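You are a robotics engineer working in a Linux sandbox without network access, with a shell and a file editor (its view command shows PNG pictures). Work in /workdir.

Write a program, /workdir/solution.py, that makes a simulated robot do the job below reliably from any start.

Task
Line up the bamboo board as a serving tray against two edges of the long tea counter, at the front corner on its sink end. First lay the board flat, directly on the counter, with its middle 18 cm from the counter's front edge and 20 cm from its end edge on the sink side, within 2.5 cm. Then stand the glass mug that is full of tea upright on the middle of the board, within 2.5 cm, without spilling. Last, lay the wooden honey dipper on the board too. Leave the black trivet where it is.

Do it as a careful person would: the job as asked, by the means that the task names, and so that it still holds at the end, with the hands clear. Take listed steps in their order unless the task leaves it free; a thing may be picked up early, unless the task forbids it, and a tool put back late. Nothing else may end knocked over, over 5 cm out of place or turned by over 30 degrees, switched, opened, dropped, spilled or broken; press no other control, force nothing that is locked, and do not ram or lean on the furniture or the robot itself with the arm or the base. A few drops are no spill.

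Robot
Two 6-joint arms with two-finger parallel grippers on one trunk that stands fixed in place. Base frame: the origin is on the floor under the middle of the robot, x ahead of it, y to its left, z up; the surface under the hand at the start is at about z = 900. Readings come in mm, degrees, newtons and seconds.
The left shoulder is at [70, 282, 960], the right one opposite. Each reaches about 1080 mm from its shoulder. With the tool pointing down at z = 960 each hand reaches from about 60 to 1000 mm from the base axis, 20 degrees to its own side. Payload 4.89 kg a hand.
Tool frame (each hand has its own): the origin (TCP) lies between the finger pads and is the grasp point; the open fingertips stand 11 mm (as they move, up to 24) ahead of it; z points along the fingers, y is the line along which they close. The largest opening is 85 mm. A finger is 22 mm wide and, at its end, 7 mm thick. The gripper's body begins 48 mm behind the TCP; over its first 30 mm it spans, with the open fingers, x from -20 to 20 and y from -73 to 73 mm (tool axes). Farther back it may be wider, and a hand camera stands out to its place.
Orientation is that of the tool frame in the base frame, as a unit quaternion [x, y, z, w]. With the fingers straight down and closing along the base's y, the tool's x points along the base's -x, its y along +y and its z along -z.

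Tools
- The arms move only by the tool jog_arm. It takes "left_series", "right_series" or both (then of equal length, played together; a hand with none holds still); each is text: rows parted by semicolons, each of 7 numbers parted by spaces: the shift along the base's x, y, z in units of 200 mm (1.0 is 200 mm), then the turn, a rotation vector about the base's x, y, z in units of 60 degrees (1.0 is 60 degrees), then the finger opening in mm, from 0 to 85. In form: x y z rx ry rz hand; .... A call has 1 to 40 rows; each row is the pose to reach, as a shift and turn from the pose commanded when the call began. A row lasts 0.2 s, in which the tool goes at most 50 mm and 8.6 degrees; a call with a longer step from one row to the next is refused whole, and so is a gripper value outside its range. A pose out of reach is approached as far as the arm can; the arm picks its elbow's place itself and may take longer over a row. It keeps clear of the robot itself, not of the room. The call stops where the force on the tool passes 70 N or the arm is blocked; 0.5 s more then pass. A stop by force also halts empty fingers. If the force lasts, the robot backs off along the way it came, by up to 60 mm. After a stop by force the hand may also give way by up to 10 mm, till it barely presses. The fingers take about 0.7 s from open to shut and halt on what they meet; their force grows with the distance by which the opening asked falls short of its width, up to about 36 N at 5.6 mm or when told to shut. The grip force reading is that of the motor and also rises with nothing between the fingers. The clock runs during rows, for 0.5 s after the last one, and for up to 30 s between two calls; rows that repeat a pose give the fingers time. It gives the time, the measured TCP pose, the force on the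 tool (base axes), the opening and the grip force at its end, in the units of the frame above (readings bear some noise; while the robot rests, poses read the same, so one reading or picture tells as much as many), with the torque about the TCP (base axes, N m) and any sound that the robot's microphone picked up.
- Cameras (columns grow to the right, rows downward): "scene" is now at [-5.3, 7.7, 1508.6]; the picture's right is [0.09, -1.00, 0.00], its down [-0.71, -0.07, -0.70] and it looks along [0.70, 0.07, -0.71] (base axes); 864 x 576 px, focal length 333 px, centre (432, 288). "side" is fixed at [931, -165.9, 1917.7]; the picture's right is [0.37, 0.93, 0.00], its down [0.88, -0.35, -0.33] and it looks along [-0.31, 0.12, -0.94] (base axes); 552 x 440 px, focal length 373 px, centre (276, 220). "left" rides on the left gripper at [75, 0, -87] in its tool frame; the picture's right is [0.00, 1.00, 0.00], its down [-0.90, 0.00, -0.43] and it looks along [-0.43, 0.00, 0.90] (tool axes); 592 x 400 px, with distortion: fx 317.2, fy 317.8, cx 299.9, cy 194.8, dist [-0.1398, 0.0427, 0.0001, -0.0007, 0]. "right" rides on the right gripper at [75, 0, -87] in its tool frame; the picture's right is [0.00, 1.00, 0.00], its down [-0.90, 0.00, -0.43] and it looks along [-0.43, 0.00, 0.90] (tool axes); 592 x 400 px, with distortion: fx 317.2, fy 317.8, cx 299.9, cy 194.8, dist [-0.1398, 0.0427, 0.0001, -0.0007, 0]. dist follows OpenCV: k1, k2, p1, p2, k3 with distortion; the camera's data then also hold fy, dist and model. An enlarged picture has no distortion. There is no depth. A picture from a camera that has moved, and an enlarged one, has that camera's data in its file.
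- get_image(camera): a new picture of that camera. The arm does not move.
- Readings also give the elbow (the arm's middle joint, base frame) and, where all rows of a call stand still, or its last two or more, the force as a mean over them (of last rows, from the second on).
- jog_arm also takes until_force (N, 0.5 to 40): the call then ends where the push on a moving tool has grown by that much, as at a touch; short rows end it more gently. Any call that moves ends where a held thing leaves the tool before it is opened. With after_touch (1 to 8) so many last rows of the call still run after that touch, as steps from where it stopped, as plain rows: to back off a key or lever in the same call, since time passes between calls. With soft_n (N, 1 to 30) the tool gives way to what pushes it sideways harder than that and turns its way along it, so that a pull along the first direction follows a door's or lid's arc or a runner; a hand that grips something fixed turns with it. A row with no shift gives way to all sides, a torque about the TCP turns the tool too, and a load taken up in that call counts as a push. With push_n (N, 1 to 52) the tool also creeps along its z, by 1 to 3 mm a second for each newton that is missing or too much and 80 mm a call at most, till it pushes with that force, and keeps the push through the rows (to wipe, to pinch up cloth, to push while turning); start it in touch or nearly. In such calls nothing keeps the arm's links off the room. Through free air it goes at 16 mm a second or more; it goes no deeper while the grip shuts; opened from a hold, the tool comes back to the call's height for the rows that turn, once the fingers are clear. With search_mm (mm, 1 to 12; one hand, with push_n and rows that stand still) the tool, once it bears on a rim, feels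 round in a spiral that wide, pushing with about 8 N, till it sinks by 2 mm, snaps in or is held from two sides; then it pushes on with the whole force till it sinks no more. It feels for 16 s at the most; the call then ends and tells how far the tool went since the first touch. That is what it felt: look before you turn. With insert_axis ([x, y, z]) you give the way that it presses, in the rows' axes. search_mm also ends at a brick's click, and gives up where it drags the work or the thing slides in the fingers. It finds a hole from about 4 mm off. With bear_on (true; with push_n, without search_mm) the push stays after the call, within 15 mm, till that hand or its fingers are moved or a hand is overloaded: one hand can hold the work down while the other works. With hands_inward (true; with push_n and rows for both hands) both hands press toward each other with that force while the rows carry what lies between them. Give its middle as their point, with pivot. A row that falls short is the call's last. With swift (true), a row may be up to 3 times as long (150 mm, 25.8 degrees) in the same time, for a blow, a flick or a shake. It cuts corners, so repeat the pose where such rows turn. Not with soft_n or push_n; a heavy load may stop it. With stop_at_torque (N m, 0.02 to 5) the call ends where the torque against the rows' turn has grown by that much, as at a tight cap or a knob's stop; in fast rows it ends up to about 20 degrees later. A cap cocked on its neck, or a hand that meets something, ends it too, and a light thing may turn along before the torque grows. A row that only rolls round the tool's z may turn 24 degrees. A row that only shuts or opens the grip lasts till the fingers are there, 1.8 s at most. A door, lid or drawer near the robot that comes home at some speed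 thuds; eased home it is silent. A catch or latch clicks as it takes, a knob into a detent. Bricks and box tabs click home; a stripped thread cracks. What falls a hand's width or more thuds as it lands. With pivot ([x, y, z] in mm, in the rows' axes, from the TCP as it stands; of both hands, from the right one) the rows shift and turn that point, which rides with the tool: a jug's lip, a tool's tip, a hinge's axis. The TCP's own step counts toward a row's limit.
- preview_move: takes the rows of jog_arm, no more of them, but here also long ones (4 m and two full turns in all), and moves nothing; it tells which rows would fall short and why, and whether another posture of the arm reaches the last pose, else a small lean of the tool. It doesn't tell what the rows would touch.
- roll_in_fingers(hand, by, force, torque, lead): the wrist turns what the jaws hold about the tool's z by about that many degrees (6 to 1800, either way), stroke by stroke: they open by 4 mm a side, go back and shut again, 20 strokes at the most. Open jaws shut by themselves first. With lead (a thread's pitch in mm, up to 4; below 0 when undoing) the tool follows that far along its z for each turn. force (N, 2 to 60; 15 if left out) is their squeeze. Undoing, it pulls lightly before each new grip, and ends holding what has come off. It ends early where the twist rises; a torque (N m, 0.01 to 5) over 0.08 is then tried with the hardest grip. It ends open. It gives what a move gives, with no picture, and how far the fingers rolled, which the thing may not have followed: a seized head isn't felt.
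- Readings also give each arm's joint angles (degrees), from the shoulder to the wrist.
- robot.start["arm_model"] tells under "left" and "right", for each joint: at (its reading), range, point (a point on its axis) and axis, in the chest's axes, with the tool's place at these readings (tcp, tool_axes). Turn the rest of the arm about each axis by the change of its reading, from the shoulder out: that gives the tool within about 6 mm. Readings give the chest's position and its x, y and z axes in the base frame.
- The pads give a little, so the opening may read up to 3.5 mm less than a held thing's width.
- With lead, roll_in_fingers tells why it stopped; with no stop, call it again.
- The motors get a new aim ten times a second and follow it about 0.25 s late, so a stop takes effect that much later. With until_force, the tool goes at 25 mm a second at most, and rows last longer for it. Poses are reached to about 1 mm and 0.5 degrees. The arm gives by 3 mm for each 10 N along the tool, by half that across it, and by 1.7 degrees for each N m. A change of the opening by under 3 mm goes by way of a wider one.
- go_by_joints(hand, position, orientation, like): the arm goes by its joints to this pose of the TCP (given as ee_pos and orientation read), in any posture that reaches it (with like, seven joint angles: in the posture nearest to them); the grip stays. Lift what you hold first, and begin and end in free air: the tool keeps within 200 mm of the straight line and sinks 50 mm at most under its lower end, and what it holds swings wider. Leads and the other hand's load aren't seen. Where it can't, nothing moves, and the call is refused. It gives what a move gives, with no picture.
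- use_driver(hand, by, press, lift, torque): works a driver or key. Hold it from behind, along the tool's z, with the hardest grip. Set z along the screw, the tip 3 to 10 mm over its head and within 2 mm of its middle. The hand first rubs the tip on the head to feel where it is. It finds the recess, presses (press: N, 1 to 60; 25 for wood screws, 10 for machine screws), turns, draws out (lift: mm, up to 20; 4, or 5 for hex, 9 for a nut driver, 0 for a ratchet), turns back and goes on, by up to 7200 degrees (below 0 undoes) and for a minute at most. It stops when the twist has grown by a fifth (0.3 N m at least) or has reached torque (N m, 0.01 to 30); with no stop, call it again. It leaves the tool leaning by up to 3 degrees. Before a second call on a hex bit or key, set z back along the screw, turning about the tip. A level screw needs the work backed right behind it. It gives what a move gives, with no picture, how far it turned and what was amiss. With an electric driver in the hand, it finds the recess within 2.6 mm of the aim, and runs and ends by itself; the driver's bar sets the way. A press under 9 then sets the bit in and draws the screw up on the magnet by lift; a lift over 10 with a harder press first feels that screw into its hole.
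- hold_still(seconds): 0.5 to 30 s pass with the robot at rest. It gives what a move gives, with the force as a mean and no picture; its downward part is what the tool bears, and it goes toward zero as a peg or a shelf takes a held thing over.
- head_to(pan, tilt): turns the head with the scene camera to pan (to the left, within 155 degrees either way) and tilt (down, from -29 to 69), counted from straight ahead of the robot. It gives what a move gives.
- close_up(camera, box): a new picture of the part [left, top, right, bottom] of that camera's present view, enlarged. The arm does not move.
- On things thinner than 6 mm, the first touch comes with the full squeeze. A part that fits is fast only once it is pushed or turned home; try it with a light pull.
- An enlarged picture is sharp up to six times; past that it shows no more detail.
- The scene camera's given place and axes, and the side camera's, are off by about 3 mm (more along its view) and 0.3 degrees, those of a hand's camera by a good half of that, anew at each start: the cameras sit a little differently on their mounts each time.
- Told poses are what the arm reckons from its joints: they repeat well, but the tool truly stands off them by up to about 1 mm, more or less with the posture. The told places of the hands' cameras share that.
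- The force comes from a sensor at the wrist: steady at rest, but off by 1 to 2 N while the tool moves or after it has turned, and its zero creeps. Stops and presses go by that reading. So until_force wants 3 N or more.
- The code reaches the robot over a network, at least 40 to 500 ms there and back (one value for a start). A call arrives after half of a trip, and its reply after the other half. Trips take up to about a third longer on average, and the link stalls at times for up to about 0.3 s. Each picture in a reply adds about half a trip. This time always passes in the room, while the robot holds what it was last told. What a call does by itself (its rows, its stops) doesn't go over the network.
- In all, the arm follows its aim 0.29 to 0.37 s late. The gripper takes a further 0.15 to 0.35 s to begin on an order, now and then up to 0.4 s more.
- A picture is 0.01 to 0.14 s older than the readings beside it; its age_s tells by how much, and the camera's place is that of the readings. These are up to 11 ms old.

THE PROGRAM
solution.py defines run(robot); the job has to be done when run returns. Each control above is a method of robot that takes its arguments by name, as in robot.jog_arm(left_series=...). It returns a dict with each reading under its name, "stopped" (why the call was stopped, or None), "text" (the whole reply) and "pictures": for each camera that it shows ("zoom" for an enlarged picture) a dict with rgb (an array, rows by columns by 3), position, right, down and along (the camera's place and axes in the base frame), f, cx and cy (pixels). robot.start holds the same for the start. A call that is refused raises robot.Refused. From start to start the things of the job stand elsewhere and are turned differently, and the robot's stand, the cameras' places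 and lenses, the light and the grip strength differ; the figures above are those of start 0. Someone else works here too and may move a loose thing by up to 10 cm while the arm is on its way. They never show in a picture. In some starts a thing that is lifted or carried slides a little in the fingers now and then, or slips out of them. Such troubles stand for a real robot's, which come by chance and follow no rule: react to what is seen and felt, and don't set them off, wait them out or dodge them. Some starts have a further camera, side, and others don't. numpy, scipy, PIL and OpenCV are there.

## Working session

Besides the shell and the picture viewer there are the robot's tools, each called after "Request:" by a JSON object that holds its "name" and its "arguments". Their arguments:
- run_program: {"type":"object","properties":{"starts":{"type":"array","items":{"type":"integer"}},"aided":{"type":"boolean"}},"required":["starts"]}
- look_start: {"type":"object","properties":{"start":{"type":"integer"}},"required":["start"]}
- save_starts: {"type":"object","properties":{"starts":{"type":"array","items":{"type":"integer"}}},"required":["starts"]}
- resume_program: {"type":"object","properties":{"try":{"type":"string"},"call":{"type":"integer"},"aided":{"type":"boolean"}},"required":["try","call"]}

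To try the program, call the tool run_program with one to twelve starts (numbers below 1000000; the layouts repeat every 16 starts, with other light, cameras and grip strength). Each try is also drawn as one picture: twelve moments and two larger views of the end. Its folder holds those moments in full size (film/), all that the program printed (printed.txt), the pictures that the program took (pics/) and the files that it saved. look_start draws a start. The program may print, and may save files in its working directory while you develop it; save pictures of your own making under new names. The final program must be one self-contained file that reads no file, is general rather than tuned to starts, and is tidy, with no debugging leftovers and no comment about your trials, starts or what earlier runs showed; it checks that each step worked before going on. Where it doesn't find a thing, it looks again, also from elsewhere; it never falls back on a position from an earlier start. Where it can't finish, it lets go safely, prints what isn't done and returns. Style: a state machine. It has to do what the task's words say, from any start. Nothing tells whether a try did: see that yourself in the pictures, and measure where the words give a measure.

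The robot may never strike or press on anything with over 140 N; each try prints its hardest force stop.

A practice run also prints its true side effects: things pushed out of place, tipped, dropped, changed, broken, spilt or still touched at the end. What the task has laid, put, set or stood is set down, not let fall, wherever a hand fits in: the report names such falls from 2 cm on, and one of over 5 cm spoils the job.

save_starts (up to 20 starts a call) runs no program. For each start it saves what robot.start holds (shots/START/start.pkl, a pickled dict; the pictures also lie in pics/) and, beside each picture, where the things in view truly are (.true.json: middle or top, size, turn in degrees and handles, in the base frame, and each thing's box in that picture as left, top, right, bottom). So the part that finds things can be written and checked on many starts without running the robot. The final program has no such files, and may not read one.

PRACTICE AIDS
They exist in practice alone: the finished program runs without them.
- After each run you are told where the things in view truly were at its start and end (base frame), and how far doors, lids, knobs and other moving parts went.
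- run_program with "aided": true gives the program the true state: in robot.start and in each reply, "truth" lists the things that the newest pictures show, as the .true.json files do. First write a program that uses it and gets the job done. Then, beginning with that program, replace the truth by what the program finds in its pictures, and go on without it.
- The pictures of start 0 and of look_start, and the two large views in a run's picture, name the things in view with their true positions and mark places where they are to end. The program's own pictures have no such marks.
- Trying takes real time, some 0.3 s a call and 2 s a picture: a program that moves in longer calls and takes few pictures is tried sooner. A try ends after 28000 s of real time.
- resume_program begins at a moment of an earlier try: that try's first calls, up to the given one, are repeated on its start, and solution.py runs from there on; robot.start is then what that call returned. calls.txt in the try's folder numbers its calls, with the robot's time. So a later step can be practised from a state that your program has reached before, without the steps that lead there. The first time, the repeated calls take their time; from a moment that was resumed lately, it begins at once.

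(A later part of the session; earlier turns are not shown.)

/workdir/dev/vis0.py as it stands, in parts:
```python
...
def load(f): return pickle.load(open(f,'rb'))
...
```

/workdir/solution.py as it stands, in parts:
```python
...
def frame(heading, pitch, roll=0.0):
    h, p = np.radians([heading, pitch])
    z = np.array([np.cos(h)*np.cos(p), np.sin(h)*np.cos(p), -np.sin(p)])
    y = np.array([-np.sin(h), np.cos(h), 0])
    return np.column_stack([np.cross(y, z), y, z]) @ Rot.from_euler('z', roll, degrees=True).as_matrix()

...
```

View /workdir/pics/a.png

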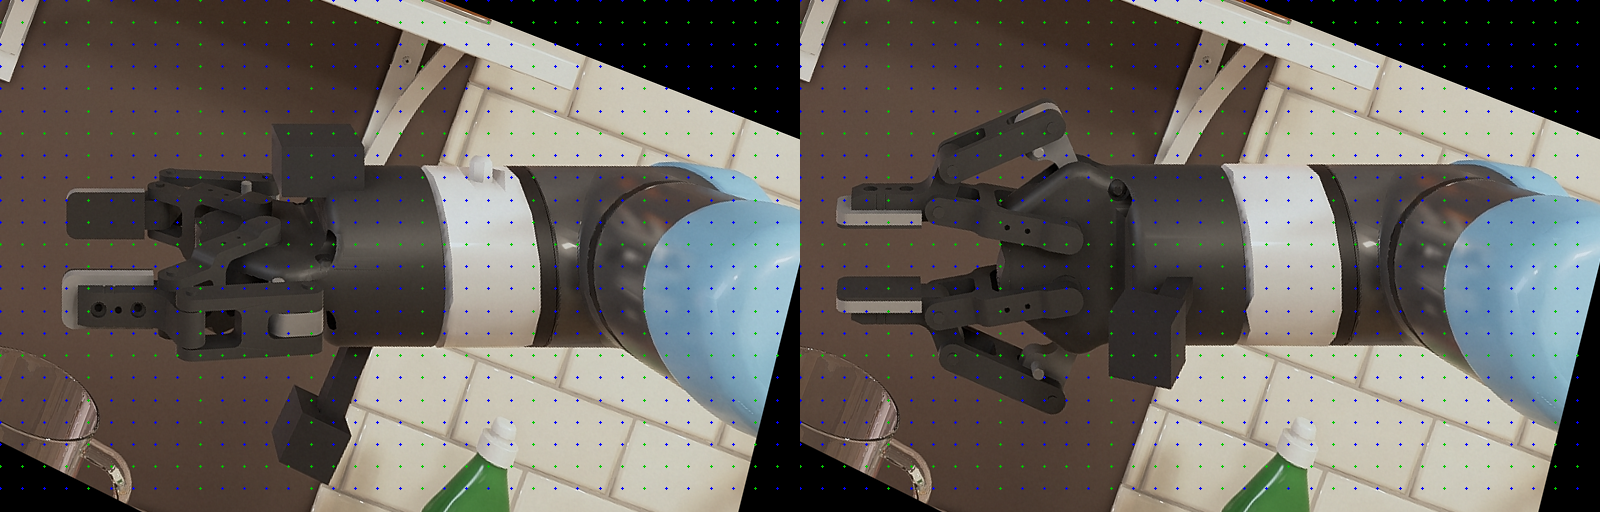

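```bash
cd /workdir; mkdir -p src; cat > src/1_base.py <<'E'
"""Lay the bamboo board at the tea counter's corner, then put the mug of tea and the honey dipper on it.

Lengths are in mm, angles in degrees, places in the robot's base frame.
"""
from collections import Counter, namedtuple
from enum import Enum, auto
from itertools import product

import cv2
import numpy as np
from scipy import ndimage, optimize
from scipy.spatial.transform import Rotation

# The task.
FROM_FRONT, FROM_END = 180.0, 200.0
TOLERANCE = 15.0

# The things.
NOMINAL_HEIGHT = 900.0
COUNTER_DEPTH, COUNTER_THICKNESS = 760.0, 30.0
BOARD_HALF = np.array([150.0, 110.0])
BOARD_THICKNESS, BOARD_CORNER = 15.0, 25.0
TRIVET_HEIGHT = 18.0
MUG_HEIGHT, RIM_RADIUS = 121.0, 40.0
TEA_LEVEL, TEA_RADIUS = 92.0, 32.0
HANDLE_REACH, HANDLE_TOP = 64.0, 97.0
DIPPER_HALF, DIPPER_AXIS = 54.0, 8.0

# The robot.
HANDS = ("left", "right")
SIDE = {"left": 1.0, "right": -1.0}
OPEN = 85.0
TIP_OPEN, TIP_SHUT, FINGER_HALF = 11.0, 24.0, 11.0
CAMERA_PLACE = np.array([75.0, 0.0, -87.0])
CAMERA_AIM = np.array([-0.309, 0.0, 0.951])
TRAVEL_HEIGHT = 235.0

UP = np.array([0.0, 0.0, 1.0])


class Setback(Exception):
    """A step did not work out; the job has to be looked over again."""


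# ---------------------------------------------------------------- geometry

def length(v):
    return np.linalg.norm(v, axis=-1)


def unit(v):
    return v / np.maximum(length(v), 1e-9)[..., None]


def toward(angle):
    """Level unit vector(s) at that angle from the base's x."""
    a = np.radians(angle)
    return np.stack([np.cos(a), np.sin(a), np.zeros_like(a)], axis=-1)


def bearing(v):
    return np.degrees(np.arctan2(v[..., 1], v[..., 0]))


def wrap(angle, period=360.0):
    return (angle + period / 2) % period - period / 2


def rotation(vector):
    return Rotation.from_rotvec(np.array(vector, float), degrees=True).as_matrix()


def turn_between(first, second):
    return Rotation.from_matrix(second @ first.T).as_rotvec(degrees=True)


def tool_axes(heading, pitch):
    """Fingers pointing along heading and pitch below level, closing along a level line."""
    return rotation(UP * heading) @ rotation([0, 90 + pitch, 0])


def lattice(xs, ys, z=0.0):
    x, y = np.meshgrid(xs, ys, indexing="ij")
    return np.stack([x, y, np.full(x.shape, float(z))], axis=-1)


class Pose(namedtuple("Pose", "at axes")):
    """A frame. A thing's frame has its origin under the thing's middle."""

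    @staticmethod
    def level(at, yaw=0.0):
        return Pose(np.array(at, float), rotation(UP * yaw))

    @property
    def yaw(self):
        return bearing(self.axes[:, 0])

    def point(self, local):
        return self.at + np.asarray(local, float) @ self.axes.T

    def local(self, point):
        return (point - self.at) @ self.axes

    def shifted(self, by):
        return Pose(self.at + by, self.axes)

    def carried(self, source, target):
        """This pose after riding along with a frame that goes from source to target."""
        return Pose(target.point(source.local(self.at)), target.axes @ source.axes.T @ self.axes)

    def blend(self, other, share):
        turn = turn_between(self.axes, other.axes)
        return Pose(self.at + share * (other.at - self.at), rotation(share * turn) @ self.axes)

    def apart(self, other):
        """Level distance between the origins."""
        return length((self.at - other.at)[:2])


# ---------------------------------------------------------------- arms

class Arm:
    """Reach and wrist roll of one arm, with its elbow up and its wrist as at the start."""

    def __init__(self, model, chest):
        joints, tcp = np.array(model["point"]), np.array(model["tcp"])
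        across, fingers = np.array(model["axis"][1]), np.array(model["tool_axes"][2])
        self.base = joints[0] + chest
        self.span = sum(length(np.cross(joints[b] - joints[a], across)) for a, b in ((1, 3), (3, 4)))
        self.tool = (tcp - joints[5]) @ fingers
        wrist = tcp - self.tool * fingers
        self.link = length(wrist - joints[5])
        self.offset = (wrist - joints[0]) @ across

    def _wrist(self, at, fingers):
        """The wrist from the base, the normal of the arm's plane and the way of the link to the wrist."""
        wrist = at - self.tool * fingers - self.base
        aside = np.degrees(np.arcsin(np.clip(self.offset / length(wrist[..., :2]), -1, 1)))
        across = toward(bearing(wrist) - aside + 90)
        return wrist, across, unit(np.cross(fingers, across))

    def roll(self, pose):
        """Angle of the last joint. The pose may hold many frames."""
        x, y, z = np.moveaxis(pose.axes, -1, 0)
        link = self._wrist(pose.at, z)[2]
        return np.degrees(np.arctan2((link * y).sum(-1), -(link * x).sum(-1)))

    def rolled(self, at, fingers, roll):
        x = rotation(fingers * roll) @ -self._wrist(at, fingers)[2]
        return Pose(at, np.column_stack([x, np.cross(fingers, x), fingers]))

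    def reaches(self, pose, spare=8.0):
        """Whether the pose is clear of the arm's limits. The pose may hold many frames."""
        fingers = pose.axes[..., 2]
        wrist, across, link = self._wrist(pose.at, fingers)
        stretch = length(wrist - self.link * link - self.offset * across)
        return ((stretch > 240) & (stretch < self.span - spare)
                & (abs((fingers * across).sum(-1)) < 0.9) & (abs(self.roll(pose)) < 162))

    def drawn_in(self, pose):
        """The pose, moved toward the arm's base as far as it takes to reach it."""
        inward = toward(bearing(self.base - pose.at))
        options = (pose.shifted(inward * step) for step in range(0, 400, 10))
        return next((option for option in options if self.reaches(option, 15)), pose)

    def viewpoint(self, target, eye):
        """A pose that aims the hand's camera at target, from as near to eye as the arm allows."""
        inward = toward(bearing(self.base - eye))
        spins = np.arange(0.0, 360.0, 10.0)[:, None]
        options = []
        for step in range(0, 900, 15):
            place = eye + inward * step
            sight = unit(target - place)
            axes = rotation(spins * sight) @ Rotation.align_vectors([sight], [CAMERA_AIM])[0].as_matrix()
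            poses = Pose(place - axes @ CAMERA_PLACE, axes)
            costs = step + 0.2 * abs(self.roll(poses))
            options += [(costs[i], Pose(poses.at[i], axes[i])) for i in np.flatnonzero(self.reaches(poses, 20))]
        if not options:
            raise Setback("no viewpoint is within reach")
        return min(options, key=lambda option: option[0])[1]


def hand_spheres(opening):
    """Centres (tool frame) and radii of spheres that enclose the hand, its camera and the wrist."""
    half = opening / 2
    tip = TIP_SHUT - (TIP_SHUT - TIP_OPEN) * (opening / OPEN) ** 2
    finger = [(0, half + 3, tip - 9, 11), (0, half + 6, -7, 12), (0, 0.75 * half + 24, -30, 19),
              (0, 0.4 * half + 39, -52, 19), (0, 52, -75, 19), (0, 25, -95, 28)]
    body = [(0, 0, -75, 28), (0, 0, -125, 42), (0, 0, -170, 42), (0, 0, -215, 45), (0, 0, -260, 50),
            (84, 0, -100, 24), (55, 0, -112, 12), (-40, 0, -100, 28)]
    spheres = np.array(finger + [(x, -y, z, r) for x, y, z, r in finger] + body, float)
    return spheres[:, :3], spheres[:, 3]


class Rig:
    """The robot's controls, in terms of poses in the base frame."""

    def __init__(self, robot):
        self.robot = robot
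        self.reading = robot.start
        chest = np.array(robot.start["chest position"])
        self.arms = {hand: Arm(robot.start["arm_model"][hand], chest) for hand in HANDS}
        self.aims = {hand: self.pose(hand) for hand in HANDS}
        self.grips = {hand: min(self.opening(hand), OPEN) for hand in HANDS}

    def pose(self, hand):
        return Pose(np.array(self.reading[hand + "_ee_pos"], float),
                    Rotation.from_quat(self.reading[hand + "_orientation"]).as_matrix())

    def opening(self, hand):
        return self.reading[hand + "_opening"]

    def _play(self, tracks, sprung=False, **options):
        """Run one pose a row for each hand. True if nothing stopped them and they arrived.

        Sprung hands press on something, so they are expected to stand off their aims.
        """
        for first in range(0, len(next(iter(tracks.values()))), 40):
            series = {}
            for hand, track in tracks.items():
                start, rows = self.aims[hand], track[first:first + 40]
                numbers = ([*(row.at - start.at) / 200, *turn_between(start.axes, row.axes) / 60, self.grips[hand]]
                           for row in rows)
                series[hand + "_series"] = "; ".join(" ".join(f"{n:.5f}" for n in row) for row in numbers)
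            self.reading = self.robot.jog_arm(**series, **options)
            arrived = not self.reading["stopped"]
            for hand, track in tracks.items():
                aim, pose = track[:first + 40][-1], self.pose(hand)
                miss = length(pose.at - aim.at) + 2 * length(turn_between(aim.axes, pose.axes))
                arrived = arrived and miss < (20 if sprung else 10)
                self.aims[hand] = aim
            if not arrived:
                self.aims.update({hand: self.pose(hand) for hand in tracks})
                return False
        return True

    @staticmethod
    def _shares(rows):
        """Progress at each row of a move that eases in and out and is no faster than 1 / rows a row."""
        count = int(np.ceil(rows)) + 2
        steps = np.minimum(np.minimum(np.arange(count), np.arange(count)[::-1]) + 1, 3)
        return np.cumsum(steps) / steps.sum()

    def move(self, goals, speed=150.0, spin=30.0, **options):
        """Straight to the goals, at speed mm and spin degrees a second. True if they got there."""
        rows = max(max(length(goal.at - self.aims[hand].at) / speed,
                       length(turn_between(self.aims[hand].axes, goal.axes)) / spin) * 5
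                   for hand, goal in goals.items())
        return self._play({hand: [self.aims[hand].blend(goal, share) for share in self._shares(rows)]
                           for hand, goal in goals.items()}, **options)

    def travel(self, goals):
        """Empty hands through free air, each rolling the way round that its last joint allows."""
        def between(hand, share):
            arm, start, goal = self.arms[hand], self.aims[hand], goals[hand]
            at, fingers, roll = (a + share * (b - a) for a, b in (
                (start.at, goal.at), (start.axes[:, 2], goal.axes[:, 2]), (arm.roll(start), arm.roll(goal))))
            return arm.rolled(at, unit(fingers), roll)

        rows = 0.0
        for hand in goals:
            path = [between(hand, share) for share in np.linspace(0, 1, 21)]
            rows = max(rows, *(20 * max(length(b.at - a.at) / 45, length(turn_between(a.axes, b.axes)) / 7.8)
                               for a, b in zip(path, path[1:])))
        if rows > 0.05 and not self._play({hand: [between(hand, s) for s in self._shares(rows)] for hand in goals}):
            raise Setback("an arm was held up on its way")

    def grip(self, hands, opening):
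        """Set the fingers of these hands and wait for them."""
        hands = [hand for hand in hands if self.grips[hand] != opening]
        if hands:
            self.grips.update({hand: opening for hand in hands})
            self._play({hand: [self.aims[hand]] * 4 for hand in hands})

    def picture(self, camera):
        return View(self.robot.get_image(camera=camera)["pictures"][camera])

    def close_up(self, camera, whole, points):
        """An enlarged picture of that part of the camera's whole view in which the points lie."""
        pixels = whole.project(points).reshape(-1, 2)
        low = np.clip(np.nanmin(pixels, axis=0), 0, whole.size - 40)
        high = np.clip(np.nanmax(pixels, axis=0), low + 40, whole.size)
        box = [int(n) for n in (*low, *high)]
        return View(self.robot.close_up(camera=camera, box=box)["pictures"]["zoom"])


E
cat > src/2_vision.py <<'E'
# ---------------------------------------------------------------- seeing

LIGHT, YELLOW, WARM = range(3)


class View:
    """A picture with its camera. Its tones are logarithmic, so that exposure and colour cast only shift them."""

    def __init__(self, picture):
        self.camera = picture
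        self.eye = np.array(picture["position"], float)
        self.axes = np.column_stack([picture["right"], picture["down"], picture["along"]])
        self.size = np.array(picture["rgb"].shape[1::-1])
        red, green, blue = cv2.split(np.log(cv2.GaussianBlur(picture["rgb"].astype(np.float32), (0, 0), 0.8) + 8))
        self.tones = cv2.merge([(red + green) / 2, 2 * green - red - blue, red - blue])

    def project(self, points):
        x, y, z = np.moveaxis((points - self.eye) @ self.axes, -1, 0)
        z = np.where(z > 1, z, np.nan)
        x, y = x / z, y / z
        k1, k2, p1, p2, k3 = self.camera.get("dist", np.zeros(5))
        r2 = x * x + y * y
        radial = 1 + r2 * (k1 + r2 * (k2 + r2 * k3))
        u = x * radial + 2 * p1 * x * y + p2 * (r2 + 2 * x * x)
        v = y * radial + 2 * p2 * x * y + p1 * (r2 + 2 * y * y)
        focal = self.camera["f"]
        return np.stack([self.camera["cx"] + focal * u, self.camera["cy"] + self.camera.get("fy", focal) * v], axis=-1)

    def sample(self, points, image=None):
        """The tones (or another image of this view) where the points appear; NaN outside the picture."""
        image = self.tones if image is None else image
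        pixels = np.nan_to_num(self.project(points) - 0.5, nan=-9).clip(-9, 9999).astype(np.float32)
        values = cv2.remap(image, pixels.reshape(len(pixels), -1, 2), None, cv2.INTER_LINEAR, borderValue=(np.nan,) * 4)
        return values.reshape(pixels.shape[:-1] + image.shape[2:])


E
cat > dev/collect.py <<'E'
import pickle
class Spy:
    def __init__(s, robot):
        s._r = robot; s.start = robot.start; s.Refused = robot.Refused; s.T = {}; s.n = 0; s.tag = ''; s._note(robot.start, 'start')
    def _note(s, r, what):
        for t in r.get('truth') or []:
            k = t['name']+('_top' if 'top' in t else '')
            o = s.T.get(k)
            if o and 'centre' in t and 'yaw' in t and (np.abs(np.array(o['centre'])-t['centre']).max() > 2 or abs(wrap(o['yaw']-t['yaw'])) > 3 or abs(o['tilt']-t['tilt']) > 3):
                print('   T', s.n, s.tag, k, o['centre'], o['yaw'], '->', t['centre'], t['yaw'], t['tilt'])
            s.T[k] = t
    def __getattr__(s, name):
        f = getattr(s._r, name)
        def g(**kw):
            r = f(**kw); s.n += 1; s._note(r, name)
            for c, p in (r.get('pictures') or {}).items():
                pickle.dump(({k: v for k, v in p.items() if k != 'rgb'}, dict(s.T), 'pics/%03d_%s.png' % (s.n, c)), open('%03d_%s.pkl' % (s.n, s.tag), 'wb'))
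            if r.get('stopped'): print('   stop', s.n, s.tag, r['stopped'][:90])
            return r
        return g
def run(robot):
    spy = Spy(robot); rig = Rig(spy); T = spy.T
    def pic(tag, cam): spy.tag = tag; return rig.picture(cam)
    def park(): rig.travel({h: Pose(np.array([400., 570*SIDE[h], 1200]), tool_axes(0, 90)) for h in HANDS})
    ct = np.array(T['tea counter_top']['top']); corner = Pose.level(ct+[-380, -950, 0]); goal = Pose.level(corner.point([180, 200, 0]))
    def board():
        t = T['bamboo board']; return Pose.level(np.array(t['centre'])-[0, 0, 7.5], t['yaw']+90)
    def mug():
        t = T['glass mug']; return Pose.level(np.array(t['centre'])-12*toward(t['yaw'])-[0, 0, 61], t['yaw'])
    def dip():
        t = T['honey dipper']; return Pose.level(np.array(t['centre'])-[0, 0, 8], t['yaw'])
    park(); spy.head_to(pan=0, tilt=42)
    whole = pic('whole', 'scene')
    def zone(tag): spy.tag = tag; rig.close_up('scene', whole, corner.point(np.array([[0,40,0],[0,800,0],[760,0,140],[760,900,140]])))
    zone('zone0')
    R, L = rig.arms['right'], rig.arms['left']
    rig.travel({'right': R.viewpoint(corner.point([110, 130, 0]), corner.point([150, 170, 400]))}); pic('corner', 'right')
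    def hands(b, gap, h):
        return {k: Pose(b.point([0, SIDE[k]*(121+gap), 12+h]), b.axes@tool_axes(-90*SIDE[k], 90)) for k in HANDS}
    rig.travel(hands(board(), 15, 215)); pic('boardL', 'left'); pic('boardR', 'right')
    rig.move(hands(board(), 15, 90)); pic('x', 'left')
    rig.move(hands(board(), 15, 30)); pic('x', 'left')
    b = board(); rig.move(hands(b, 15, 30))
    rig.move(hands(b, 15, 0), until_force=6); rig.move(hands(b, -7, 0), speed=20, sprung=True)
    def sep(): print('sep', round(length(rig.pose('left').at-rig.pose('right').at), 1), rig.reading['left_force'], rig.reading['right_force'])
    sep(); rig.move(hands(b, -7, 22), speed=30, sprung=True); sep(); zone('lifted')
    rig.move(hands(goal, -7, 40), speed=90, sprung=True); sep(); zone('carried')
    rig.move(hands(goal, -7, -1), until_force=10, sprung=True); sep()
    rig.move(hands(goal, 15, 1), speed=30); rig.move(hands(goal, 15, 230)); pic('laidL', 'left'); pic('laidR', 'right')
    park(); zone('zone1')
    for k in range(3):
        m = mug()
        rig.travel({'right': R.viewpoint(m.point([0, 0, 100]), m.point([0, 0, 350]))}); v = pic('mugtop', 'right')
        if mug().apart(m) > 5: continue
        spy.tag = 'mugzoom'; rig.close_up('right', v, m.point(85*toward(np.arange(0, 360, 30))+[0, 0, 100]))
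        rad = bearing(m.at-R.base)
        opts = [(abs(wrap(m.yaw+a-rad))+0.5*abs(wrap(a, 180)), m.yaw+a) for a in [*range(-48, 49, 6), *range(162, 199, 6)]]
        hd = min(opts)[1]; d = toward(hd); g = Pose(m.at-9*d+91*UP, tool_axes(hd, 45)); print('heading', wrap(hd), wrap(hd-rad), R.reaches(g))
        pre = g.shifted(-85*d)
        rig.travel({'right': R.drawn_in(pre.shifted(150*UP))})
        rig.move({'right': pre}); pic('mugpre', 'right')
        if mug().apart(m) > 5:
            rig.move({'right': R.drawn_in(pre.shifted(150*UP))}); continue
        rig.move({'right': g}, until_force=5); rig.grip(['right'], 0); print('op', rig.opening('right')); pic('muggrip', 'right')
        rig.move({'right': g.shifted(38*UP)}, speed=40); print('op', rig.opening('right')); pic('muglift', 'right')
        hd2 = bearing(goal.at-R.base)+np.clip(wrap(hd-bearing(goal.at-R.base)), -40, 40)
        g2 = g.carried(m, Pose.level(goal.at+15*UP, m.yaw+hd2-hd))
        rig.move({'right': g2.shifted(23*UP)}, speed=80, spin=15); print('op', rig.opening('right')); pic('mugcarry', 'right')
        rig.move({'right': g2.shifted(-8*UP)}, speed=12, until_force=6); print('down', rig.pose('right').at-g2.at)
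        rig.grip(['right'], 85); rig.move({'right': rig.aims['right'].shifted(-85*toward(hd2))}, speed=60)
        rig.move({'right': rig.aims['right'].shifted(140*UP)})
        break
    park(); zone('zone2')
    for k in range(3):
        p = dip(); h = 'left' if p.at[1] > 0 else 'right'; A = rig.arms[h]
        rig.travel({h: A.viewpoint(p.at, p.at+340*UP)}); pic('diptop', h)
        if dip().apart(p) > 5: park(); zone('zone2'); continue
        rig.travel({h: A.viewpoint(p.at, p.at+[-40, 170*SIDE[h], 340])}); pic('dipside', h)
        opts = []
        for flip, lean in product((0, 180), range(-45, 46, 15)):
            ax = tool_axes(p.yaw+flip, 90+lean); at = p.point([-15, 0, 0])-ax@[0, 0, 18]
            at[2] = 901.5-min((ax@[s, 0, 24])[2] for s in (-11, 11)); g = Pose(at, ax)
            c, r = hand_spheres(30); cl = 99
            for n, t in T.items():
                if 'centre' in t and 'size' in t and ('jar' in n or 'bottle' in n):
                    q = g.point(c)-t['centre']; cl = min(cl, (np.hypot(np.maximum(length(q[:, :2])-38, 0), np.maximum(g.point(c)[:, 2]-t['foot_top_z'][1], 0))-r).min())
            if A.reaches(g) and A.reaches(g.shifted(40*UP)): opts.append((abs(lean)+0.1*abs(A.roll(g))-3*min(cl, 20), flip, lean, cl, g))
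        if not opts: print('NO DIPPER GRASP'); break
        o = min(opts, key=lambda o: o[0]); print(o[:4]); g = o[4]
        rig.travel({h: A.drawn_in(g.shifted(210*UP))}); rig.grip([h], 30)
        rig.move({h: g.shifted(40*UP)}); pic('dippre', h)
        if dip().apart(p) > 5: rig.move({h: A.drawn_in(g.shifted(210*UP))}); rig.grip([h], 85); park(); zone('zone2'); continue
        rig.move({h: g}, until_force=5); rig.grip([h], 0); print('op', rig.opening(h))
        rig.move({h: g.shifted(35*UP)}, speed=50); pic('diplift', h)
        ys = min((0, 180), key=lambda y: abs(wrap(y-p.yaw)))
        g2 = g.carried(p, Pose.level(goal.point([70*np.sign(-g.carried(p, Pose.level(p.at, ys)).axes[0, 2]-1e-3), 72, 15]), ys))
        rig.move({h: g2.shifted([0, 110, 20])}, speed=100); pic('dipcarry', h); rig.move({h: g2.shifted(20*UP)}, speed=80); pic('dipcarry', h); print('op', rig.opening(h))
        rig.move({h: g2.shifted(-6*UP)}, speed=12, until_force=4); rig.grip([h], 26); rig.move({h: rig.aims[h].shifted(200*UP)}); rig.grip([h], 85)
        rig.travel({h: A.viewpoint(goal.at, goal.at+380*UP)}); pic('endtop', h)
        break
    park(); zone('zone3')
E
cat src/1_base.py src/2_vision.py dev/collect.py > solution.py; python3 - <<'E'
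import pickle
from solution import *
for s in (0,7):
    d=pickle.load(open(f'shots/{s}/start.pkl','rb'))
    class Rb: start=d
    rig=Rig(Rb)
    for h in HANDS:
        a=rig.arms[h]; print(vars(a), a.roll(rig.pose(h)), d[h+'_joint angles'][-1], np.abs(a.rolled(rig.pose(h).at,rig.pose(h).axes[:,2],a.roll(rig.pose(h))).axes-rig.pose(h).axes).max())
for t in ([1063,-349,1000],[850,-100,1000],[600,-200,1000]):
    t=np.array(t,float); v=a.viewpoint(t,t+250*UP); print(v.at, v.point(CAMERA_PLACE), a.roll(v))
print([ (np.diff([0,*Rig._shares(r)]).max()*r).round(2) for r in (0.1,.9,1,1.5,2,3,4,10)])
E
```

```text
{'base': array([ 59.9, 420. , 960.1]), 'span': np.float64(817.0011615224079), 'tool': np.float64(242.01593999999997), 'link': np.float64(99.98619011944842), 'offset': np.float64(-133.988343639938)} 4.017339955391427 -4.0 2.220446049250313e-16
{'base': array([  59.9, -420. ,  960.1]), 'span': np.float64(817.0160358347925), 'tool': np.float64(242.01847), 'link': np.float64(99.99615119286207), 'offset': np.float64(133.99441276336498)} 19.385021230037353 19.4 1.1102230246251565e-16
{'base': array([ 60.1, 420.2, 959.9]), 'span': np.float64(817.1177762957616), 'tool': np.float64(242.04702000000003), 'link': np.float64(100.030177812306), 'offset': np.float64(-133.9615726530278)} 11.078649652739788 -11.1 1.2421990277493243e-17
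{'base': array([  60.1, -419.8,  959.9]), 'span': np.float64(816.9734073097267), 'tool': np.float64(242.07833000000002), 'link': np.float64(100.0422602059785), 'offset': np.float64(133.96453322909008)} 30.30252930592945 30.4 4.206704429243757e-17
[ 989.22005228 -371.35396708 1137.43298206] [1003.14895425 -353.22520096 1250.        ] 147.07089684344493
[ 842.28227233 -143.76940863 1144.08175064] [ 850. -100. 1250.] 105.77931820616196
[ 643.76940863 -192.28227233 1144.08175064] [ 600. -200. 1250.] -0.8914420032195408
[np.float64(0.05), np.float64(0.45), np.float64(0.5), np.float64(0.5), np.float64(0.67), np.float64(1.0), np.float64(1.0), np.float64(1.0)]
```

Request:
{"name": "run_program", "arguments": {"starts": [16,17,18,19], "aided": true}}

```text
start 16: the program ran to its end; ended at 131 s after 70 calls; force stops 0; side effects: none; picture: runs/005_start16/film.png
truly, at the start (base frame, mm): bamboo board middle [610.0, 250.0, 925.0], turned -90.0 degrees; tea counter top [830.0, 550.0, 900.0], turned -90.0 degrees; glass mug middle [936.0, -178.0, 961.0], turned 50.0 degrees; bamboo board top [610.0, 250.0, 933.0], turned -93.0 degrees; honey dipper middle [959.0, 87.0, 908.0], turned -8.0 degrees
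truly, at the end (base frame, mm): bamboo board middle [631.0, -200.0, 907.0], turned -90.0 degrees; tea counter top [830.0, 550.0, 900.0], turned -90.0 degrees; glass mug middle [638.0, -190.0, 976.0], turned 50.0 degrees; bamboo board top [631.0, -200.0, 915.0], turned -93.0 degrees; honey dipper middle [959.0, 87.0, 908.0], turned -8.0 degrees; tea strainer middle [550.0, 750.0, 924.0], turned -90.0 degrees
truly, parts that move: tea cupboard drawer slides from 0 (shut) to 475 (open) mm: 0 at the start, 0 to 0 on the way, 0 at the end; top drawer unit drawer slides from 0 (shut) to 475 (open) mm: 0 at the start, 0 to 0 on the way, 0 at the end; second drawer unit drawer slides from 0 (shut) to 475 (open) mm: 0 at the start, 0 to 0 on the way, 0 at the end; dial turns from 0 (shut) to 355 (open) degrees: 0 at the start, 0 to 0 on the way, 0 at the end
   T 12 x dried flower [944.0, 654.0, 921.0] -90.0 -> [993.0, 675.0, 922.0] -90.0 0
   T 13 x dried flower [993.0, 675.0, 922.0] -90.0 -> [944.0, 654.0, 921.0] -90.0 0
   T 13 x dried flower [944.0, 654.0, 921.0] -90.0 -> [993.0, 675.0, 922.0] -90.0 0
   T 14 x dried flower [993.0, 675.0, 922.0] -90.0 -> [944.0, 654.0, 921.0] -90.0 0
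   T 14 x dried flower [944.0, 654.0, 921.0] -90.0 -> [993.0, 675.0, 922.0] -90.0 0
   T 15 x dried flower [993.0, 675.0, 922.0] -90.0 -> [944.0, 654.0, 921.0] -90.0 0
   T 15 x dried flower [944.0, 654.0, 921.0] -90.0 -> [993.0, 675.0, 922.0] -90.0 0
   T 16 x dried flower [993.0, 675.0, 922.0] -90.0 -> [944.0, 654.0, 921.0] -90.0 0
sep 242.0 [-1.0, 23.3, -1.0] [0.0, -23.5, 2.7]
   T 17 x bamboo board [610.0, 250.0, 925.0] -90.0 -> [611.0, 250.0, 945.0] -90.0 0
sep 242.0 [1.0, 23.6, -4.5] [-1.1, -23.8, -3.6]
   T 19 lifted bamboo board [611.0, 250.0, 945.0] -90.0 -> [631.0, -200.0, 946.0] -90.0 0
sep 241.9 [-1.3, 24.0, -2.9] [0.7, -23.4, -3.1]
   T 21 carried bamboo board [631.0, -200.0, 946.0] -90.0 -> [631.0, -200.0, 907.0] -90.0 0
sep 242.3 [-0.2, 22.9, 3.0] [0.4, -22.8, 1.6]
heading 14.0 -1.0154390669705151 True
op 73.9
   T 37 muggrip glass mug [936.0, -178.0, 961.0] 50.0 -> [936.0, -177.0, 998.0] 50.0 0
op 73.9
   T 39 muglift glass mug [936.0, -177.0, 998.0] 50.0 -> [638.0, -190.0, 998.0] 50.0 0
op 73.9
   T 41 mugcarry glass mug [638.0, -190.0, 998.0] 50.0 -> [638.0, -190.0, 976.0] 50.0 0
   stop 41 mugcarry stopped in row 14 (right hand): the force on the tool changed by as much as was asked; the
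down [0.13266154 0.37729706 0.3       ]
   T 47 zone2 spice jar [1160.0, -184.0, 1480.0] -78.0 -> [1160.0, 20.0, 1480.0] -99.0 0
   T 49 diptop dried flower [944.0, 654.0, 921.0] -90.0 -> [993.0, 675.0, 922.0] -90.0 0
   T 50 dipside dried flower [993.0, 675.0, 922.0] -90.0 -> [944.0, 654.0, 921.0] -90.0 0
   T 50 dipside dried flower [944.0, 654.0, 921.0] -90.0 -> [993.0, 675.0, 922.0] -90.0 0
(np.float64(72.45326161958289), 0, -15, np.float64(-19.0))
   T 55 dippre honey jar [920.0, 172.0, 948.0] -101.0 -> [918.0, 178.0, 948.0] -102.0 0
   T 55 dippre gold jar lid [920.0, 172.0, 992.0] -101.0 -> [918.0, 178.0, 992.0] -102.0 0
   stop 55 dippre stopped in row 2 (left hand): the force on the tool changed by as much as was asked; the c
op 0.0
op 0.0
   stop 63 dipcarry stopped in row 13 (left hand): the force on the tool changed by as much as was asked; the

start 17: the program ran to its end; ended at 130 s after 70 calls; force stops 0; side effects: spilled 6 ml or g; something was spilt; picture: runs/005_start17/film.png
truly, at the start (base frame, mm): bamboo board middle [560.0, 250.0, 925.0], turned -90.0 degrees; tea counter top [780.0, 550.0, 900.0], turned -90.0 degrees; glass mug middle [847.0, -268.0, 961.0], turned 87.0 degrees; bamboo board top [560.0, 250.0, 933.0], turned -93.0 degrees; honey dipper middle [801.0, 117.0, 908.0], turned 3.0 degrees; gold jar lid middle [835.0, 205.0, 992.0], turned -102.0 degrees; honey jar middle [835.0, 205.0, 948.0], turned -102.0 degrees; top drawer unit drawer middle [641.0, 550.0, 779.0], slid to 0.0 (shut 0.0, open 475.0); tea strainer middle [500.0, 750.0, 924.0], turned -90.0 degrees; dried flower middle [894.0, 654.0, 921.0], turned -90.0 degrees
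truly, at the end (base frame, mm): bamboo board middle [580.0, -200.0, 907.0], turned -90.0 degrees; tea counter top [780.0, 550.0, 900.0], turned -90.0 degrees; glass mug middle [570.0, -195.0, 976.0], turned 92.0 degrees; bamboo board top [580.0, -200.0, 915.0], turned -93.0 degrees; honey dipper middle [510.0, -126.0, 923.0], turned 1.0 degrees; tea strainer middle [500.0, 750.0, 924.0], turned -90.0 degrees
truly, parts that move: top drawer unit drawer slides from 0 (shut) to 475 (open) mm: 0 at the start, 0 to 0 on the way, 0 at the end; tea cupboard drawer slides from 0 (shut) to 475 (open) mm: 0 at the start, 0 to 0 on the way, 0 at the end; second drawer unit drawer slides from 0 (shut) to 475 (open) mm: 0 at the start, 0 to 0 on the way, 0 at the end; dial turns from 0 (shut) to 355 (open) degrees: 0 at the start, 0 to 0 on the way, 0 at the end
dried flower [894.0, 654.0, 921.0] -90.0 -> [943.0, 675.0, 922.0] -90.0 0
   T 13 x dried flower [943.0, 675.0, 922.0] -90.0 -> [894.0, 654.0, 921.0] -90.0 0
   T 13 x dried flower [894.0, 654.0, 921.0] -90.0 -> [943.0, 675.0, 922.0] -90.0 0
   T 14 x dried flower [943.0, 675.0, 922.0] -90.0 -> [894.0, 654.0, 921.0] -90.0 0
   T 14 x dried flower [894.0, 654.0, 921.0] -90.0 -> [943.0, 675.0, 922.0] -90.0 0
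   T 15 x dried flower [943.0, 675.0, 922.0] -90.0 -> [894.0, 654.0, 921.0] -90.0 0
   T 15 x dried flower [894.0, 654.0, 921.0] -90.0 -> [943.0, 675.0, 922.0] -90.0 0
   T 16 x dried flower [943.0, 675.0, 922.0] -90.0 -> [894.0, 654.0, 921.0] -90.0 0
sep 242.2 [-0.8, 23.1, -0.7] [-1.5, -22.3, 2.6]
   T 17 x bamboo board [560.0, 250.0, 925.0] -90.0 -> [561.0, 250.0, 946.0] -90.0 0
sep 241.8 [0.3, 22.1, -3.7] [0.3, -21.2, -3.7]
   T 19 lifted bamboo board [561.0, 250.0, 946.0] -90.0 -> [581.0, -199.0, 946.0] -90.0 0
sep 241.8 [-1.1, 23.5, -3.4] [0.8, -23.2, -3.8]
   T 21 carried bamboo board [581.0, -200.0, 946.0] -90.0 -> [581.0, -200.0, 907.0] -90.0 0
sep 241.8 [-0.9, 22.6, 2.3] [-0.6, -23.4, 2.0]
heading 39.0 28.905334703627716 True
op 74.5
   T 37 muggrip glass mug [847.0, -268.0, 961.0] 87.0 -> [847.0, -268.0, 998.0] 87.0 0
op 74.5
   T 39 muglift glass mug [847.0, -268.0, 998.0] 87.0 -> [580.0, -187.0, 979.0] 92.0 11
op 76.5
   stop 41 mugcarry stopped in row 4 (right hand): the force on the tool changed by as much as was asked; the 
down [ 0.19431365 -0.33611648 23.4       ]
   T 42 mugcarry glass mug [580.0, -187.0, 979.0] 92.0 -> [570.0, -195.0, 976.0] 92.0 0
   T 49 diptop dried flower [894.0, 654.0, 921.0] -90.0 -> [943.0, 675.0, 922.0] -90.0 0
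   T 50 dipside dried flower [943.0, 675.0, 922.0] -90.0 -> [894.0, 654.0, 921.0] -90.0 0
   T 50 dipside dried flower [894.0, 654.0, 921.0] -90.0 -> [943.0, 675.0, 922.0] -90.0 0
(np.float64(-43.31755539372095), 0, -15, np.float64(25.62384805322482))
op 9.2
   T 57 dippre honey dipper [801.0, 117.0, 909.0] 3.0 -> [801.0, 117.0, 944.0] 3.0 4
   T 59 diplift honey dipper [801.0, 117.0, 944.0] 3.0 -> [510.0, -18.0, 944.0] 0.0 4
   T 61 dipcarry honey dipper [510.0, -18.0, 944.0] 0.0 -> [510.0, -128.0, 944.0] 0.0 4
op 9.2
   T 63 dipcarry honey dipper [510.0, -128.0, 944.0] 0.0 -> [510.0, -128.0, 923.0] 0.0 4
   stop 63 dipcarry stopped in row 13 (left hand): the force on the tool changed by as much as was asked; the 
   T 64 dipcarry honey dipper [510.0, -128.0, 923.0] 0.0 -> [510.0, -126.0, 923.0] 1.0 11

start 18: the program ran to its end; ended at 128 s after 70 calls; force stops 0; side effects: none; picture: runs/005_start18/film.png
truly, at the start (base frame, mm): bamboo board middle [560.0, 250.0, 925.0], turned -90.0 degrees; tea counter top [780.0, 550.0, 900.0], turned -90.0 degrees; glass mug middle [905.0, -317.0, 961.0], turned 131.0 degrees; bamboo board top [560.0, 250.0, 933.0], turned -93.0 degrees; honey dipper middle [675.0, 38.0, 908.0], turned -2.0 degrees; gold jar lid middle [841.0, 205.0, 992.0], turned -102.0 degrees; honey jar middle [841.0, 205.0, 948.0], turned -102.0 degrees
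truly, at the end (base frame, mm): bamboo board middle [580.0, -200.0, 907.0], turned -90.0 degrees; tea counter top [780.0, 550.0, 900.0], turned -90.0 degrees; glass mug middle [570.0, -194.0, 976.0], turned 145.0 degrees; bamboo board top [580.0, -200.0, 915.0], turned -93.0 degrees; honey dipper middle [511.0, -127.0, 923.0], turned 1.0 degrees; tea strainer middle [500.0, 750.0, 924.0], turned -90.0 degrees
truly, parts that move: tea cupboard drawer slides from 0 (shut) to 475 (open) mm: 0 at the start, 0 to 0 on the way, 0 at the end; top drawer unit drawer slides from 0 (shut) to 475 (open) mm: 0 at the start, 0 to 0 on the way, 0 at the end; second drawer unit drawer slides from 0 (shut) to 475 (open) mm: 0 at the start, 0 to 0 on the way, 0 at the end; dial turns from 0 (shut) to 355 (open) degrees: 0 at the start, 0 to 0 on the way, 0 at the end
   T 12 x dried flower [894.0, 654.0, 921.0] -90.0 -> [944.0, 675.0, 922.0] -90.0 0
   T 13 x dried flower [944.0, 675.0, 922.0] -90.0 -> [894.0, 654.0, 921.0] -90.0 0
   T 13 x dried flower [894.0, 654.0, 921.0] -90.0 -> [944.0, 675.0, 922.0] -90.0 0
   T 14 x dried flower [944.0, 675.0, 922.0] -90.0 -> [894.0, 654.0, 921.0] -90.0 0
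   T 14 x dried flower [894.0, 654.0, 921.0] -90.0 -> [944.0, 675.0, 922.0] -90.0 0
   T 15 x dried flower [944.0, 675.0, 922.0] -90.0 -> [894.0, 654.0, 921.0] -90.0 0
   T 15 x dried flower [894.0, 654.0, 921.0] -90.0 -> [944.0, 675.0, 922.0] -90.0 0
   T 16 x dried flower [944.0, 675.0, 922.0] -90.0 -> [894.0, 654.0, 921.0] -90.0 0
sep 241.7 [-0.8, 23.5, -0.6] [-1.2, -24.0, 2.1]
   T 17 x bamboo board [560.0, 250.0, 925.0] -90.0 -> [561.0, 250.0, 946.0] -90.0 0
sep 241.6 [0.3, 22.9, -3.9] [-0.6, -22.3, -3.4]
   T 19 lifted bamboo board [561.0, 250.0, 946.0] -90.0 -> [580.0, -200.0, 946.0] -90.0 0
sep 241.5 [-1.2, 23.3, -3.5] [1.3, -22.1, -3.5]
   T 21 carried bamboo board [580.0, -200.0, 946.0] -90.0 -> [580.0, -200.0, 907.0] -90.0 0
sep 241.8 [-0.2, 22.4, 3.7] [-0.3, -23.4, 0.8]
heading -31.0 -37.28429863002168 True
op 74.0
   T 37 muggrip glass mug [905.0, -317.0, 961.0] 131.0 -> [905.0, -317.0, 998.0] 131.0 0
op 74.0
   T 39 muglift glass mug [905.0, -317.0, 998.0] 131.0 -> [571.0, -193.0, 999.0] 145.0 0
op 74.0
   T 41 mugcarry glass mug [571.0, -193.0, 999.0] 145.0 -> [570.0, -194.0, 976.0] 145.0 0
   stop 41 mugcarry stopped in row 14 (right hand): the force on the tool changed by as much as was asked; the
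down [-0.19674611 -0.04273013 -0.2       ]
(np.float64(-58.04244608217187), 0, 0, 99)
op 9.2
   T 57 dippre honey dipper [675.0, 38.0, 908.0] -2.0 -> [675.0, 38.0, 943.0] -2.0 4
   T 59 diplift honey dipper [675.0, 38.0, 943.0] -2.0 -> [511.0, -18.0, 943.0] 0.0 4
   T 61 dipcarry honey dipper [511.0, -18.0, 943.0] 0.0 -> [511.0, -128.0, 943.0] 0.0 4
op 9.2
   T 63 dipcarry honey dipper [510.0, -128.0, 943.0] 0.0 -> [511.0, -128.0, 923.0] 0.0 4
   stop 63 dipcarry stopped in row 13 (left hand): the force on the tool changed by as much as was asked; the

start 19: the program ran to its end; ended at 136 s after 70 calls; force stops 0; side effects: none; picture: runs/005_start19/film.png
truly, at the start (base frame, mm): bamboo board middle [560.0, 250.0, 925.0], turned -90.0 degrees; tea counter top [780.0, 550.0, 900.0], turned -90.0 degrees; glass mug middle [856.0, -82.0, 961.0], turned 170.0 degrees; bamboo board top [560.0, 250.0, 933.0], turned -93.0 degrees; honey dipper middle [902.0, 188.0, 908.0], turned -84.0 degrees; tea cupboard drawer middle [642.0, -75.0, 779.0], slid to 0.0 (shut 0.0, open 475.0)
truly, at the end (base frame, mm): bamboo board middle [580.0, -200.0, 907.0], turned -90.0 degrees; tea counter top [780.0, 550.0, 900.0], turned -90.0 degrees; glass mug middle [568.0, -196.0, 976.0], turned 170.0 degrees; bamboo board top [580.0, -200.0, 915.0], turned -93.0 degrees; honey dipper middle [510.0, -127.0, 923.0], turned 0.0 degrees; tea strainer middle [500.0, 750.0, 924.0], turned -90.0 degrees
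truly, parts that move: tea cupboard drawer slides from 0 (shut) to 475 (open) mm: 0 at the start, 0 to 0 on the way, 0 at the end; top drawer unit drawer slides from 0 (shut) to 475 (open) mm: 0 at the start, 0 to 0 on the way, 0 at the end; second drawer unit drawer slides from 0 (shut) to 475 (open) mm: 0 at the start, 0 to 0 on the way, 0 at the end; dial turns from 0 (shut) to 355 (open) degrees: 0 at the start, 0 to 0 on the way, 0 at the end
8.0 -> [1110.0, -48.0, 1480.0] -92.0 0
heading 8.0 -14.57909077950626 True
op 73.9
   T 37 muggrip glass mug [856.0, -82.0, 961.0] 170.0 -> [856.0, -82.0, 998.0] 170.0 0
op 73.9
   T 39 muglift glass mug [856.0, -82.0, 998.0] 170.0 -> [571.0, -197.0, 1000.0] 171.0 3
op 72.8
   T 41 mugcarry glass mug [571.0, -197.0, 1001.0] 171.0 -> [571.0, -197.0, 977.0] 171.0 3
   stop 41 mugcarry stopped in row 14 (right hand): the force on the tool changed by as much as was asked; the
down [ 0.11241262 -0.24744209 -0.4       ]
   T 42 mugcarry glass mug [571.0, -197.0, 977.0] 171.0 -> [568.0, -196.0, 976.0] 170.0 0
   T 47 zone2 dried flower [894.0, 654.0, 921.0] -90.0 -> [944.0, 675.0, 922.0] -90.0 0
   T 48 diptop dried flower [944.0, 675.0, 922.0] -90.0 -> [894.0, 654.0, 921.0] -90.0 0
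   T 48 diptop dried flower [894.0, 654.0, 921.0] -90.0 -> [944.0, 675.0, 922.0] -90.0 0
   T 49 diptop dried flower [944.0, 675.0, 922.0] -90.0 -> [894.0, 654.0, 921.0] -90.0 0
   T 49 diptop dried flower [894.0, 654.0, 921.0] -90.0 -> [944.0, 675.0, 922.0] -90.0 0
   T 50 dipside dried flower [944.0, 675.0, 922.0] -90.0 -> [894.0, 654.0, 921.0] -90.0 0
   T 50 dipside dried flower [894.0, 654.0, 921.0] -90.0 -> [944.0, 675.0, 922.0] -90.0 0
(np.float64(-52.160065893299226), 0, 0, np.float64(27.73831569244264))
   T 51 dipside dried flower [944.0, 675.0, 922.0] -90.0 -> [894.0, 654.0, 921.0] -90.0 0
   T 53 dipside dried flower [894.0, 654.0, 921.0] -90.0 -> [944.0, 675.0, 922.0] -90.0 0
   T 54 dippre dried flower [944.0, 675.0, 922.0] -90.0 -> [894.0, 654.0, 921.0] -90.0 0
   T 54 dippre dried flower [894.0, 654.0, 921.0] -90.0 -> [944.0, 675.0, 922.0] -90.0 0
   T 55 dippre dried flower [944.0, 675.0, 922.0] -90.0 -> [894.0, 654.0, 921.0] -90.0 0
op 9.1
   T 57 dippre honey dipper [902.0, 188.0, 909.0] -84.0 -> [902.0, 188.0, 943.0] -84.0 5
   T 57 dippre dried flower [894.0, 654.0, 921.0] -90.0 -> [944.0, 675.0, 922.0] -90.0 0
   T 58 diplift dried flower [944.0, 675.0, 922.0] -90.0 -> [894.0, 654.0, 921.0] -90.0 0
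   T 58 diplift dried flower [894.0, 654.0, 921.0] -90.0 -> [944.0, 675.0, 922.0] -90.0 0
   T 59 diplift honey dipper [902.0, 188.0, 943.0] -84.0 -> [510.0, -17.0, 944.0] 0.0 5
   T 61 dipcarry honey dipper [510.0, -17.0, 944.0] 0.0 -> [510.0, -127.0, 944.0] 0.0 5
op 9.1
   T 63 dipcarry honey dipper [510.0, -127.0, 944.0] 0.0 -> [510.0, -127.0, 923.0] 0.0 5
   stop 63 dipcarry stopped in row 11 (left hand): the force on the tool changed by as much as was asked; the
```

```bash
cd /workdir; sed -i "s/            if o and 'centre' in t and 'yaw' in t and (/            if o and k not in ('dried flower', 'spice jar', 'lid', 'ginger slice') and 'centre' in t and 'yaw' in t and (/" dev/collect.py; sed -n 33,43p runs/005_start17/calls.txt | tr '\n' ';'
sed '/^def run/,$d' dev/collect.py > dev/spy.py
cat src/1_base.py src/2_vision.py dev/spy.py > solution.py; cat >> solution.py <<'E'
def run(robot):
    if 'arm_model' not in robot.start: robot.start['arm_model'] = pickle.load(open('/workdir/shots/1/start.pkl','rb'))['arm_model']
    rig = Rig(robot)
    def log():
        r = rig.reading; t = [t for t in r['truth'] if t['name'] == 'glass mug']
        print(r['time'], r['right_ee_pos'], r['right_opening'], r['right_gripper_force'], r['right_force'], (np.array(t[0]['centre'])-r['right_ee_pos']).round() if t else None, t and t[0]['tilt'], r['stopped'], r.get('sound'))
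    rig.grips['right'] = 0
    g = rig.pose('right'); rig.picture('right')
    rig.move({'right': g.shifted(38*UP)}, speed=40); log()
    a = rig.aims['right']; b = Pose(np.array([573, -206, a.at[2]]), rotation(UP*5)@a.axes)
    for s in np.linspace(0, 1, 11)[1:]:
        rig.move({'right': a.blend(b, s)}, speed=80); log()
    for s in np.linspace(1, 0, 6)[1:]:
        rig.move({'right': a.blend(b, s)}, speed=80); log()
    for s in np.linspace(0, 1, 6)[1:]:
        rig.move({'right': a.blend(b, s)}, speed=80); log()
E
```

```text
33 55.7 s get_image;34 60.0 s jog_arm;35 62.2 s jog_arm;36 62.3 s get_image;37 64.6 s jog_arm;38 64.7 s get_image;39 69.6 s jog_arm;40 69.7 s get_image;41 71.2 s jog_arm;42 73.2 s jog_arm;43 76.0 s jog_arm;
```

Request:
{"name": "resume_program", "arguments": {"try": "005_start17", "call": 36, "aided": true}}

```text
start 17: the program ran to its end; ended at 103 s after 22 calls; force stops 0; side effects: tea glass is still touched; picture: runs/006_start17/film.png
truly, at the start (base frame, mm): bamboo board middle [560.0, 250.0, 925.0], turned -90.0 degrees; tea counter top [780.0, 550.0, 900.0], turned -90.0 degrees; glass mug middle [847.0, -268.0, 961.0], turned 87.0 degrees; bamboo board top [560.0, 250.0, 933.0], turned -93.0 degrees; honey dipper middle [801.0, 117.0, 908.0], turned 3.0 degrees; gold jar lid middle [835.0, 205.0, 992.0], turned -102.0 degrees; honey jar middle [835.0, 205.0, 948.0], turned -102.0 degrees; top drawer unit drawer middle [641.0, 550.0, 779.0], slid to 0.0 (shut 0.0, open 475.0); tea strainer middle [500.0, 750.0, 924.0], turned -90.0 degrees; dried flower middle [894.0, 654.0, 921.0], turned -90.0 degrees
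truly, at the end (base frame, mm): bamboo board middle [580.0, -200.0, 907.0], turned -90.0 degrees; tea counter top [780.0, 550.0, 900.0], turned -90.0 degrees; glass mug middle [582.0, -185.0, 978.0], turned 97.0 degrees; bamboo board top [580.0, -200.0, 915.0], turned -93.0 degrees; honey dipper middle [801.0, 117.0, 908.0], turned 3.0 degrees; tea cupboard drawer middle [642.0, -75.0, 779.0], slid to 0.0 (shut 0.0, open 475.0); tea strainer middle [500.0, 750.0, 924.0], turned -90.0 degrees; sponge middle [800.0, -490.0, 916.0]
truly, parts that move: top drawer unit drawer slides from 0 (shut) to 475 (open) mm: 0 at the start, 0 to 0 on the way, 0 at the end; tea cupboard drawer slides from 0 (shut) to 475 (open) mm: 0 at the start, 0 to 0 on the way, 0 at the end; second drawer unit drawer slides from 0 (shut) to 475 (open) mm: 0 at the start, 0 to 0 on the way, 0 at the end; dial turns from 0 (shut) to 355 (open) degrees: 0 at the start, 0 to 0 on the way, 0 at the end
64.8 [839.7, -285.8, 1028.5] 74.5 32.7 [0.1, -0.9, -5.3] [  7.  18. -30.] 0 None None
66.4 [812.8, -277.9, 1029.2] 74.5 32.1 [-0.1, -0.2, -5.1] [  7.  18. -30.] 0 None None
68.0 [786.0, -270.0, 1029.0] 74.5 32.4 [-0.5, -0.1, -5.7] [  7.  18. -30.] 0 None None
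69.6 [760.1, -262.0, 1028.6] 74.5 32.5 [-0.5, 0.3, -5.2] [  6.  18. -31.] 0 None None
71.2 [733.0, -254.3, 1028.8] 73.4 29.6 [0.1, 0.3, -5.0] [  7.  19. -31.] 3 None None
72.8 [705.9, -245.8, 1028.7] 73.4 29.1 [-0.2, -0.4, -5.8] [  7.  19. -31.] 3 None None
75.4 [679.4, -238.4, 1028.5] 77.2 32.3 [1.1, -0.2, -0.2] [  7.  20. -52.] 6 None None
77.9 [652.8, -229.6, 1028.7] 77.2 32.3 [-0.8, -0.3, -1.4] [  7.  21. -51.] 5 None None
79.5 [626.0, -222.1, 1028.7] 77.2 32.3 [-0.3, -0.1, 0.3] [  7.  21. -51.] 5 None None
81.1 [599.3, -214.5, 1028.7] 77.2 32.6 [0.0, 0.1, 0.1] [  7.  20. -51.] 5 None None
82.7 [573.2, -206.6, 1028.7] 77.2 32.6 [0.2, -0.6, 0.0] [  7.  21. -51.] 5 None None
84.7 [626.2, -222.3, 1028.7] 77.2 32.7 [-1.0, 0.2, 0.1] [  7.  20. -51.] 5 None None
86.7 [679.9, -238.4, 1028.4] 77.2 32.5 [-0.4, 0.0, -0.3] [  7.  20. -51.] 5 None None
88.7 [733.2, -254.0, 1028.4] 77.2 32.2 [-0.6, 0.2, -0.7] [  8.  20. -51.] 5 None None
90.7 [786.6, -269.7, 1028.3] 76.2 29.4 [-0.8, 0.4, 0.3] [ 10.  21. -50.] 8 None None
92.7 [840.1, -285.5, 1028.6] 76.2 29.1 [-0.3, 0.3, -0.4] [ 11.  20. -51.] 8 None None
94.7 [786.4, -269.3, 1029.1] 76.2 29.3 [0.7, -0.5, 0.1] [ 11.  21. -51.] 8 None None
96.7 [732.8, -253.9, 1028.8] 76.2 29.6 [0.0, -0.1, 0.0] [ 10.  21. -51.] 8 None None
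98.7 [679.7, -238.4, 1028.4] 76.2 29.2 [0.0, -0.2, -0.2] [  9.  21. -50.] 8 None None
100.7 [626.7, -222.4, 1028.5] 76.2 29.2 [0.2, -0.2, 0.5] [  9.  21. -50.] 8 None None
102.7 [572.8, -206.3, 1028.6] 76.2 29.6 [0.6, -0.6, 0.2] [  9.  21. -51.] 8 None None
```

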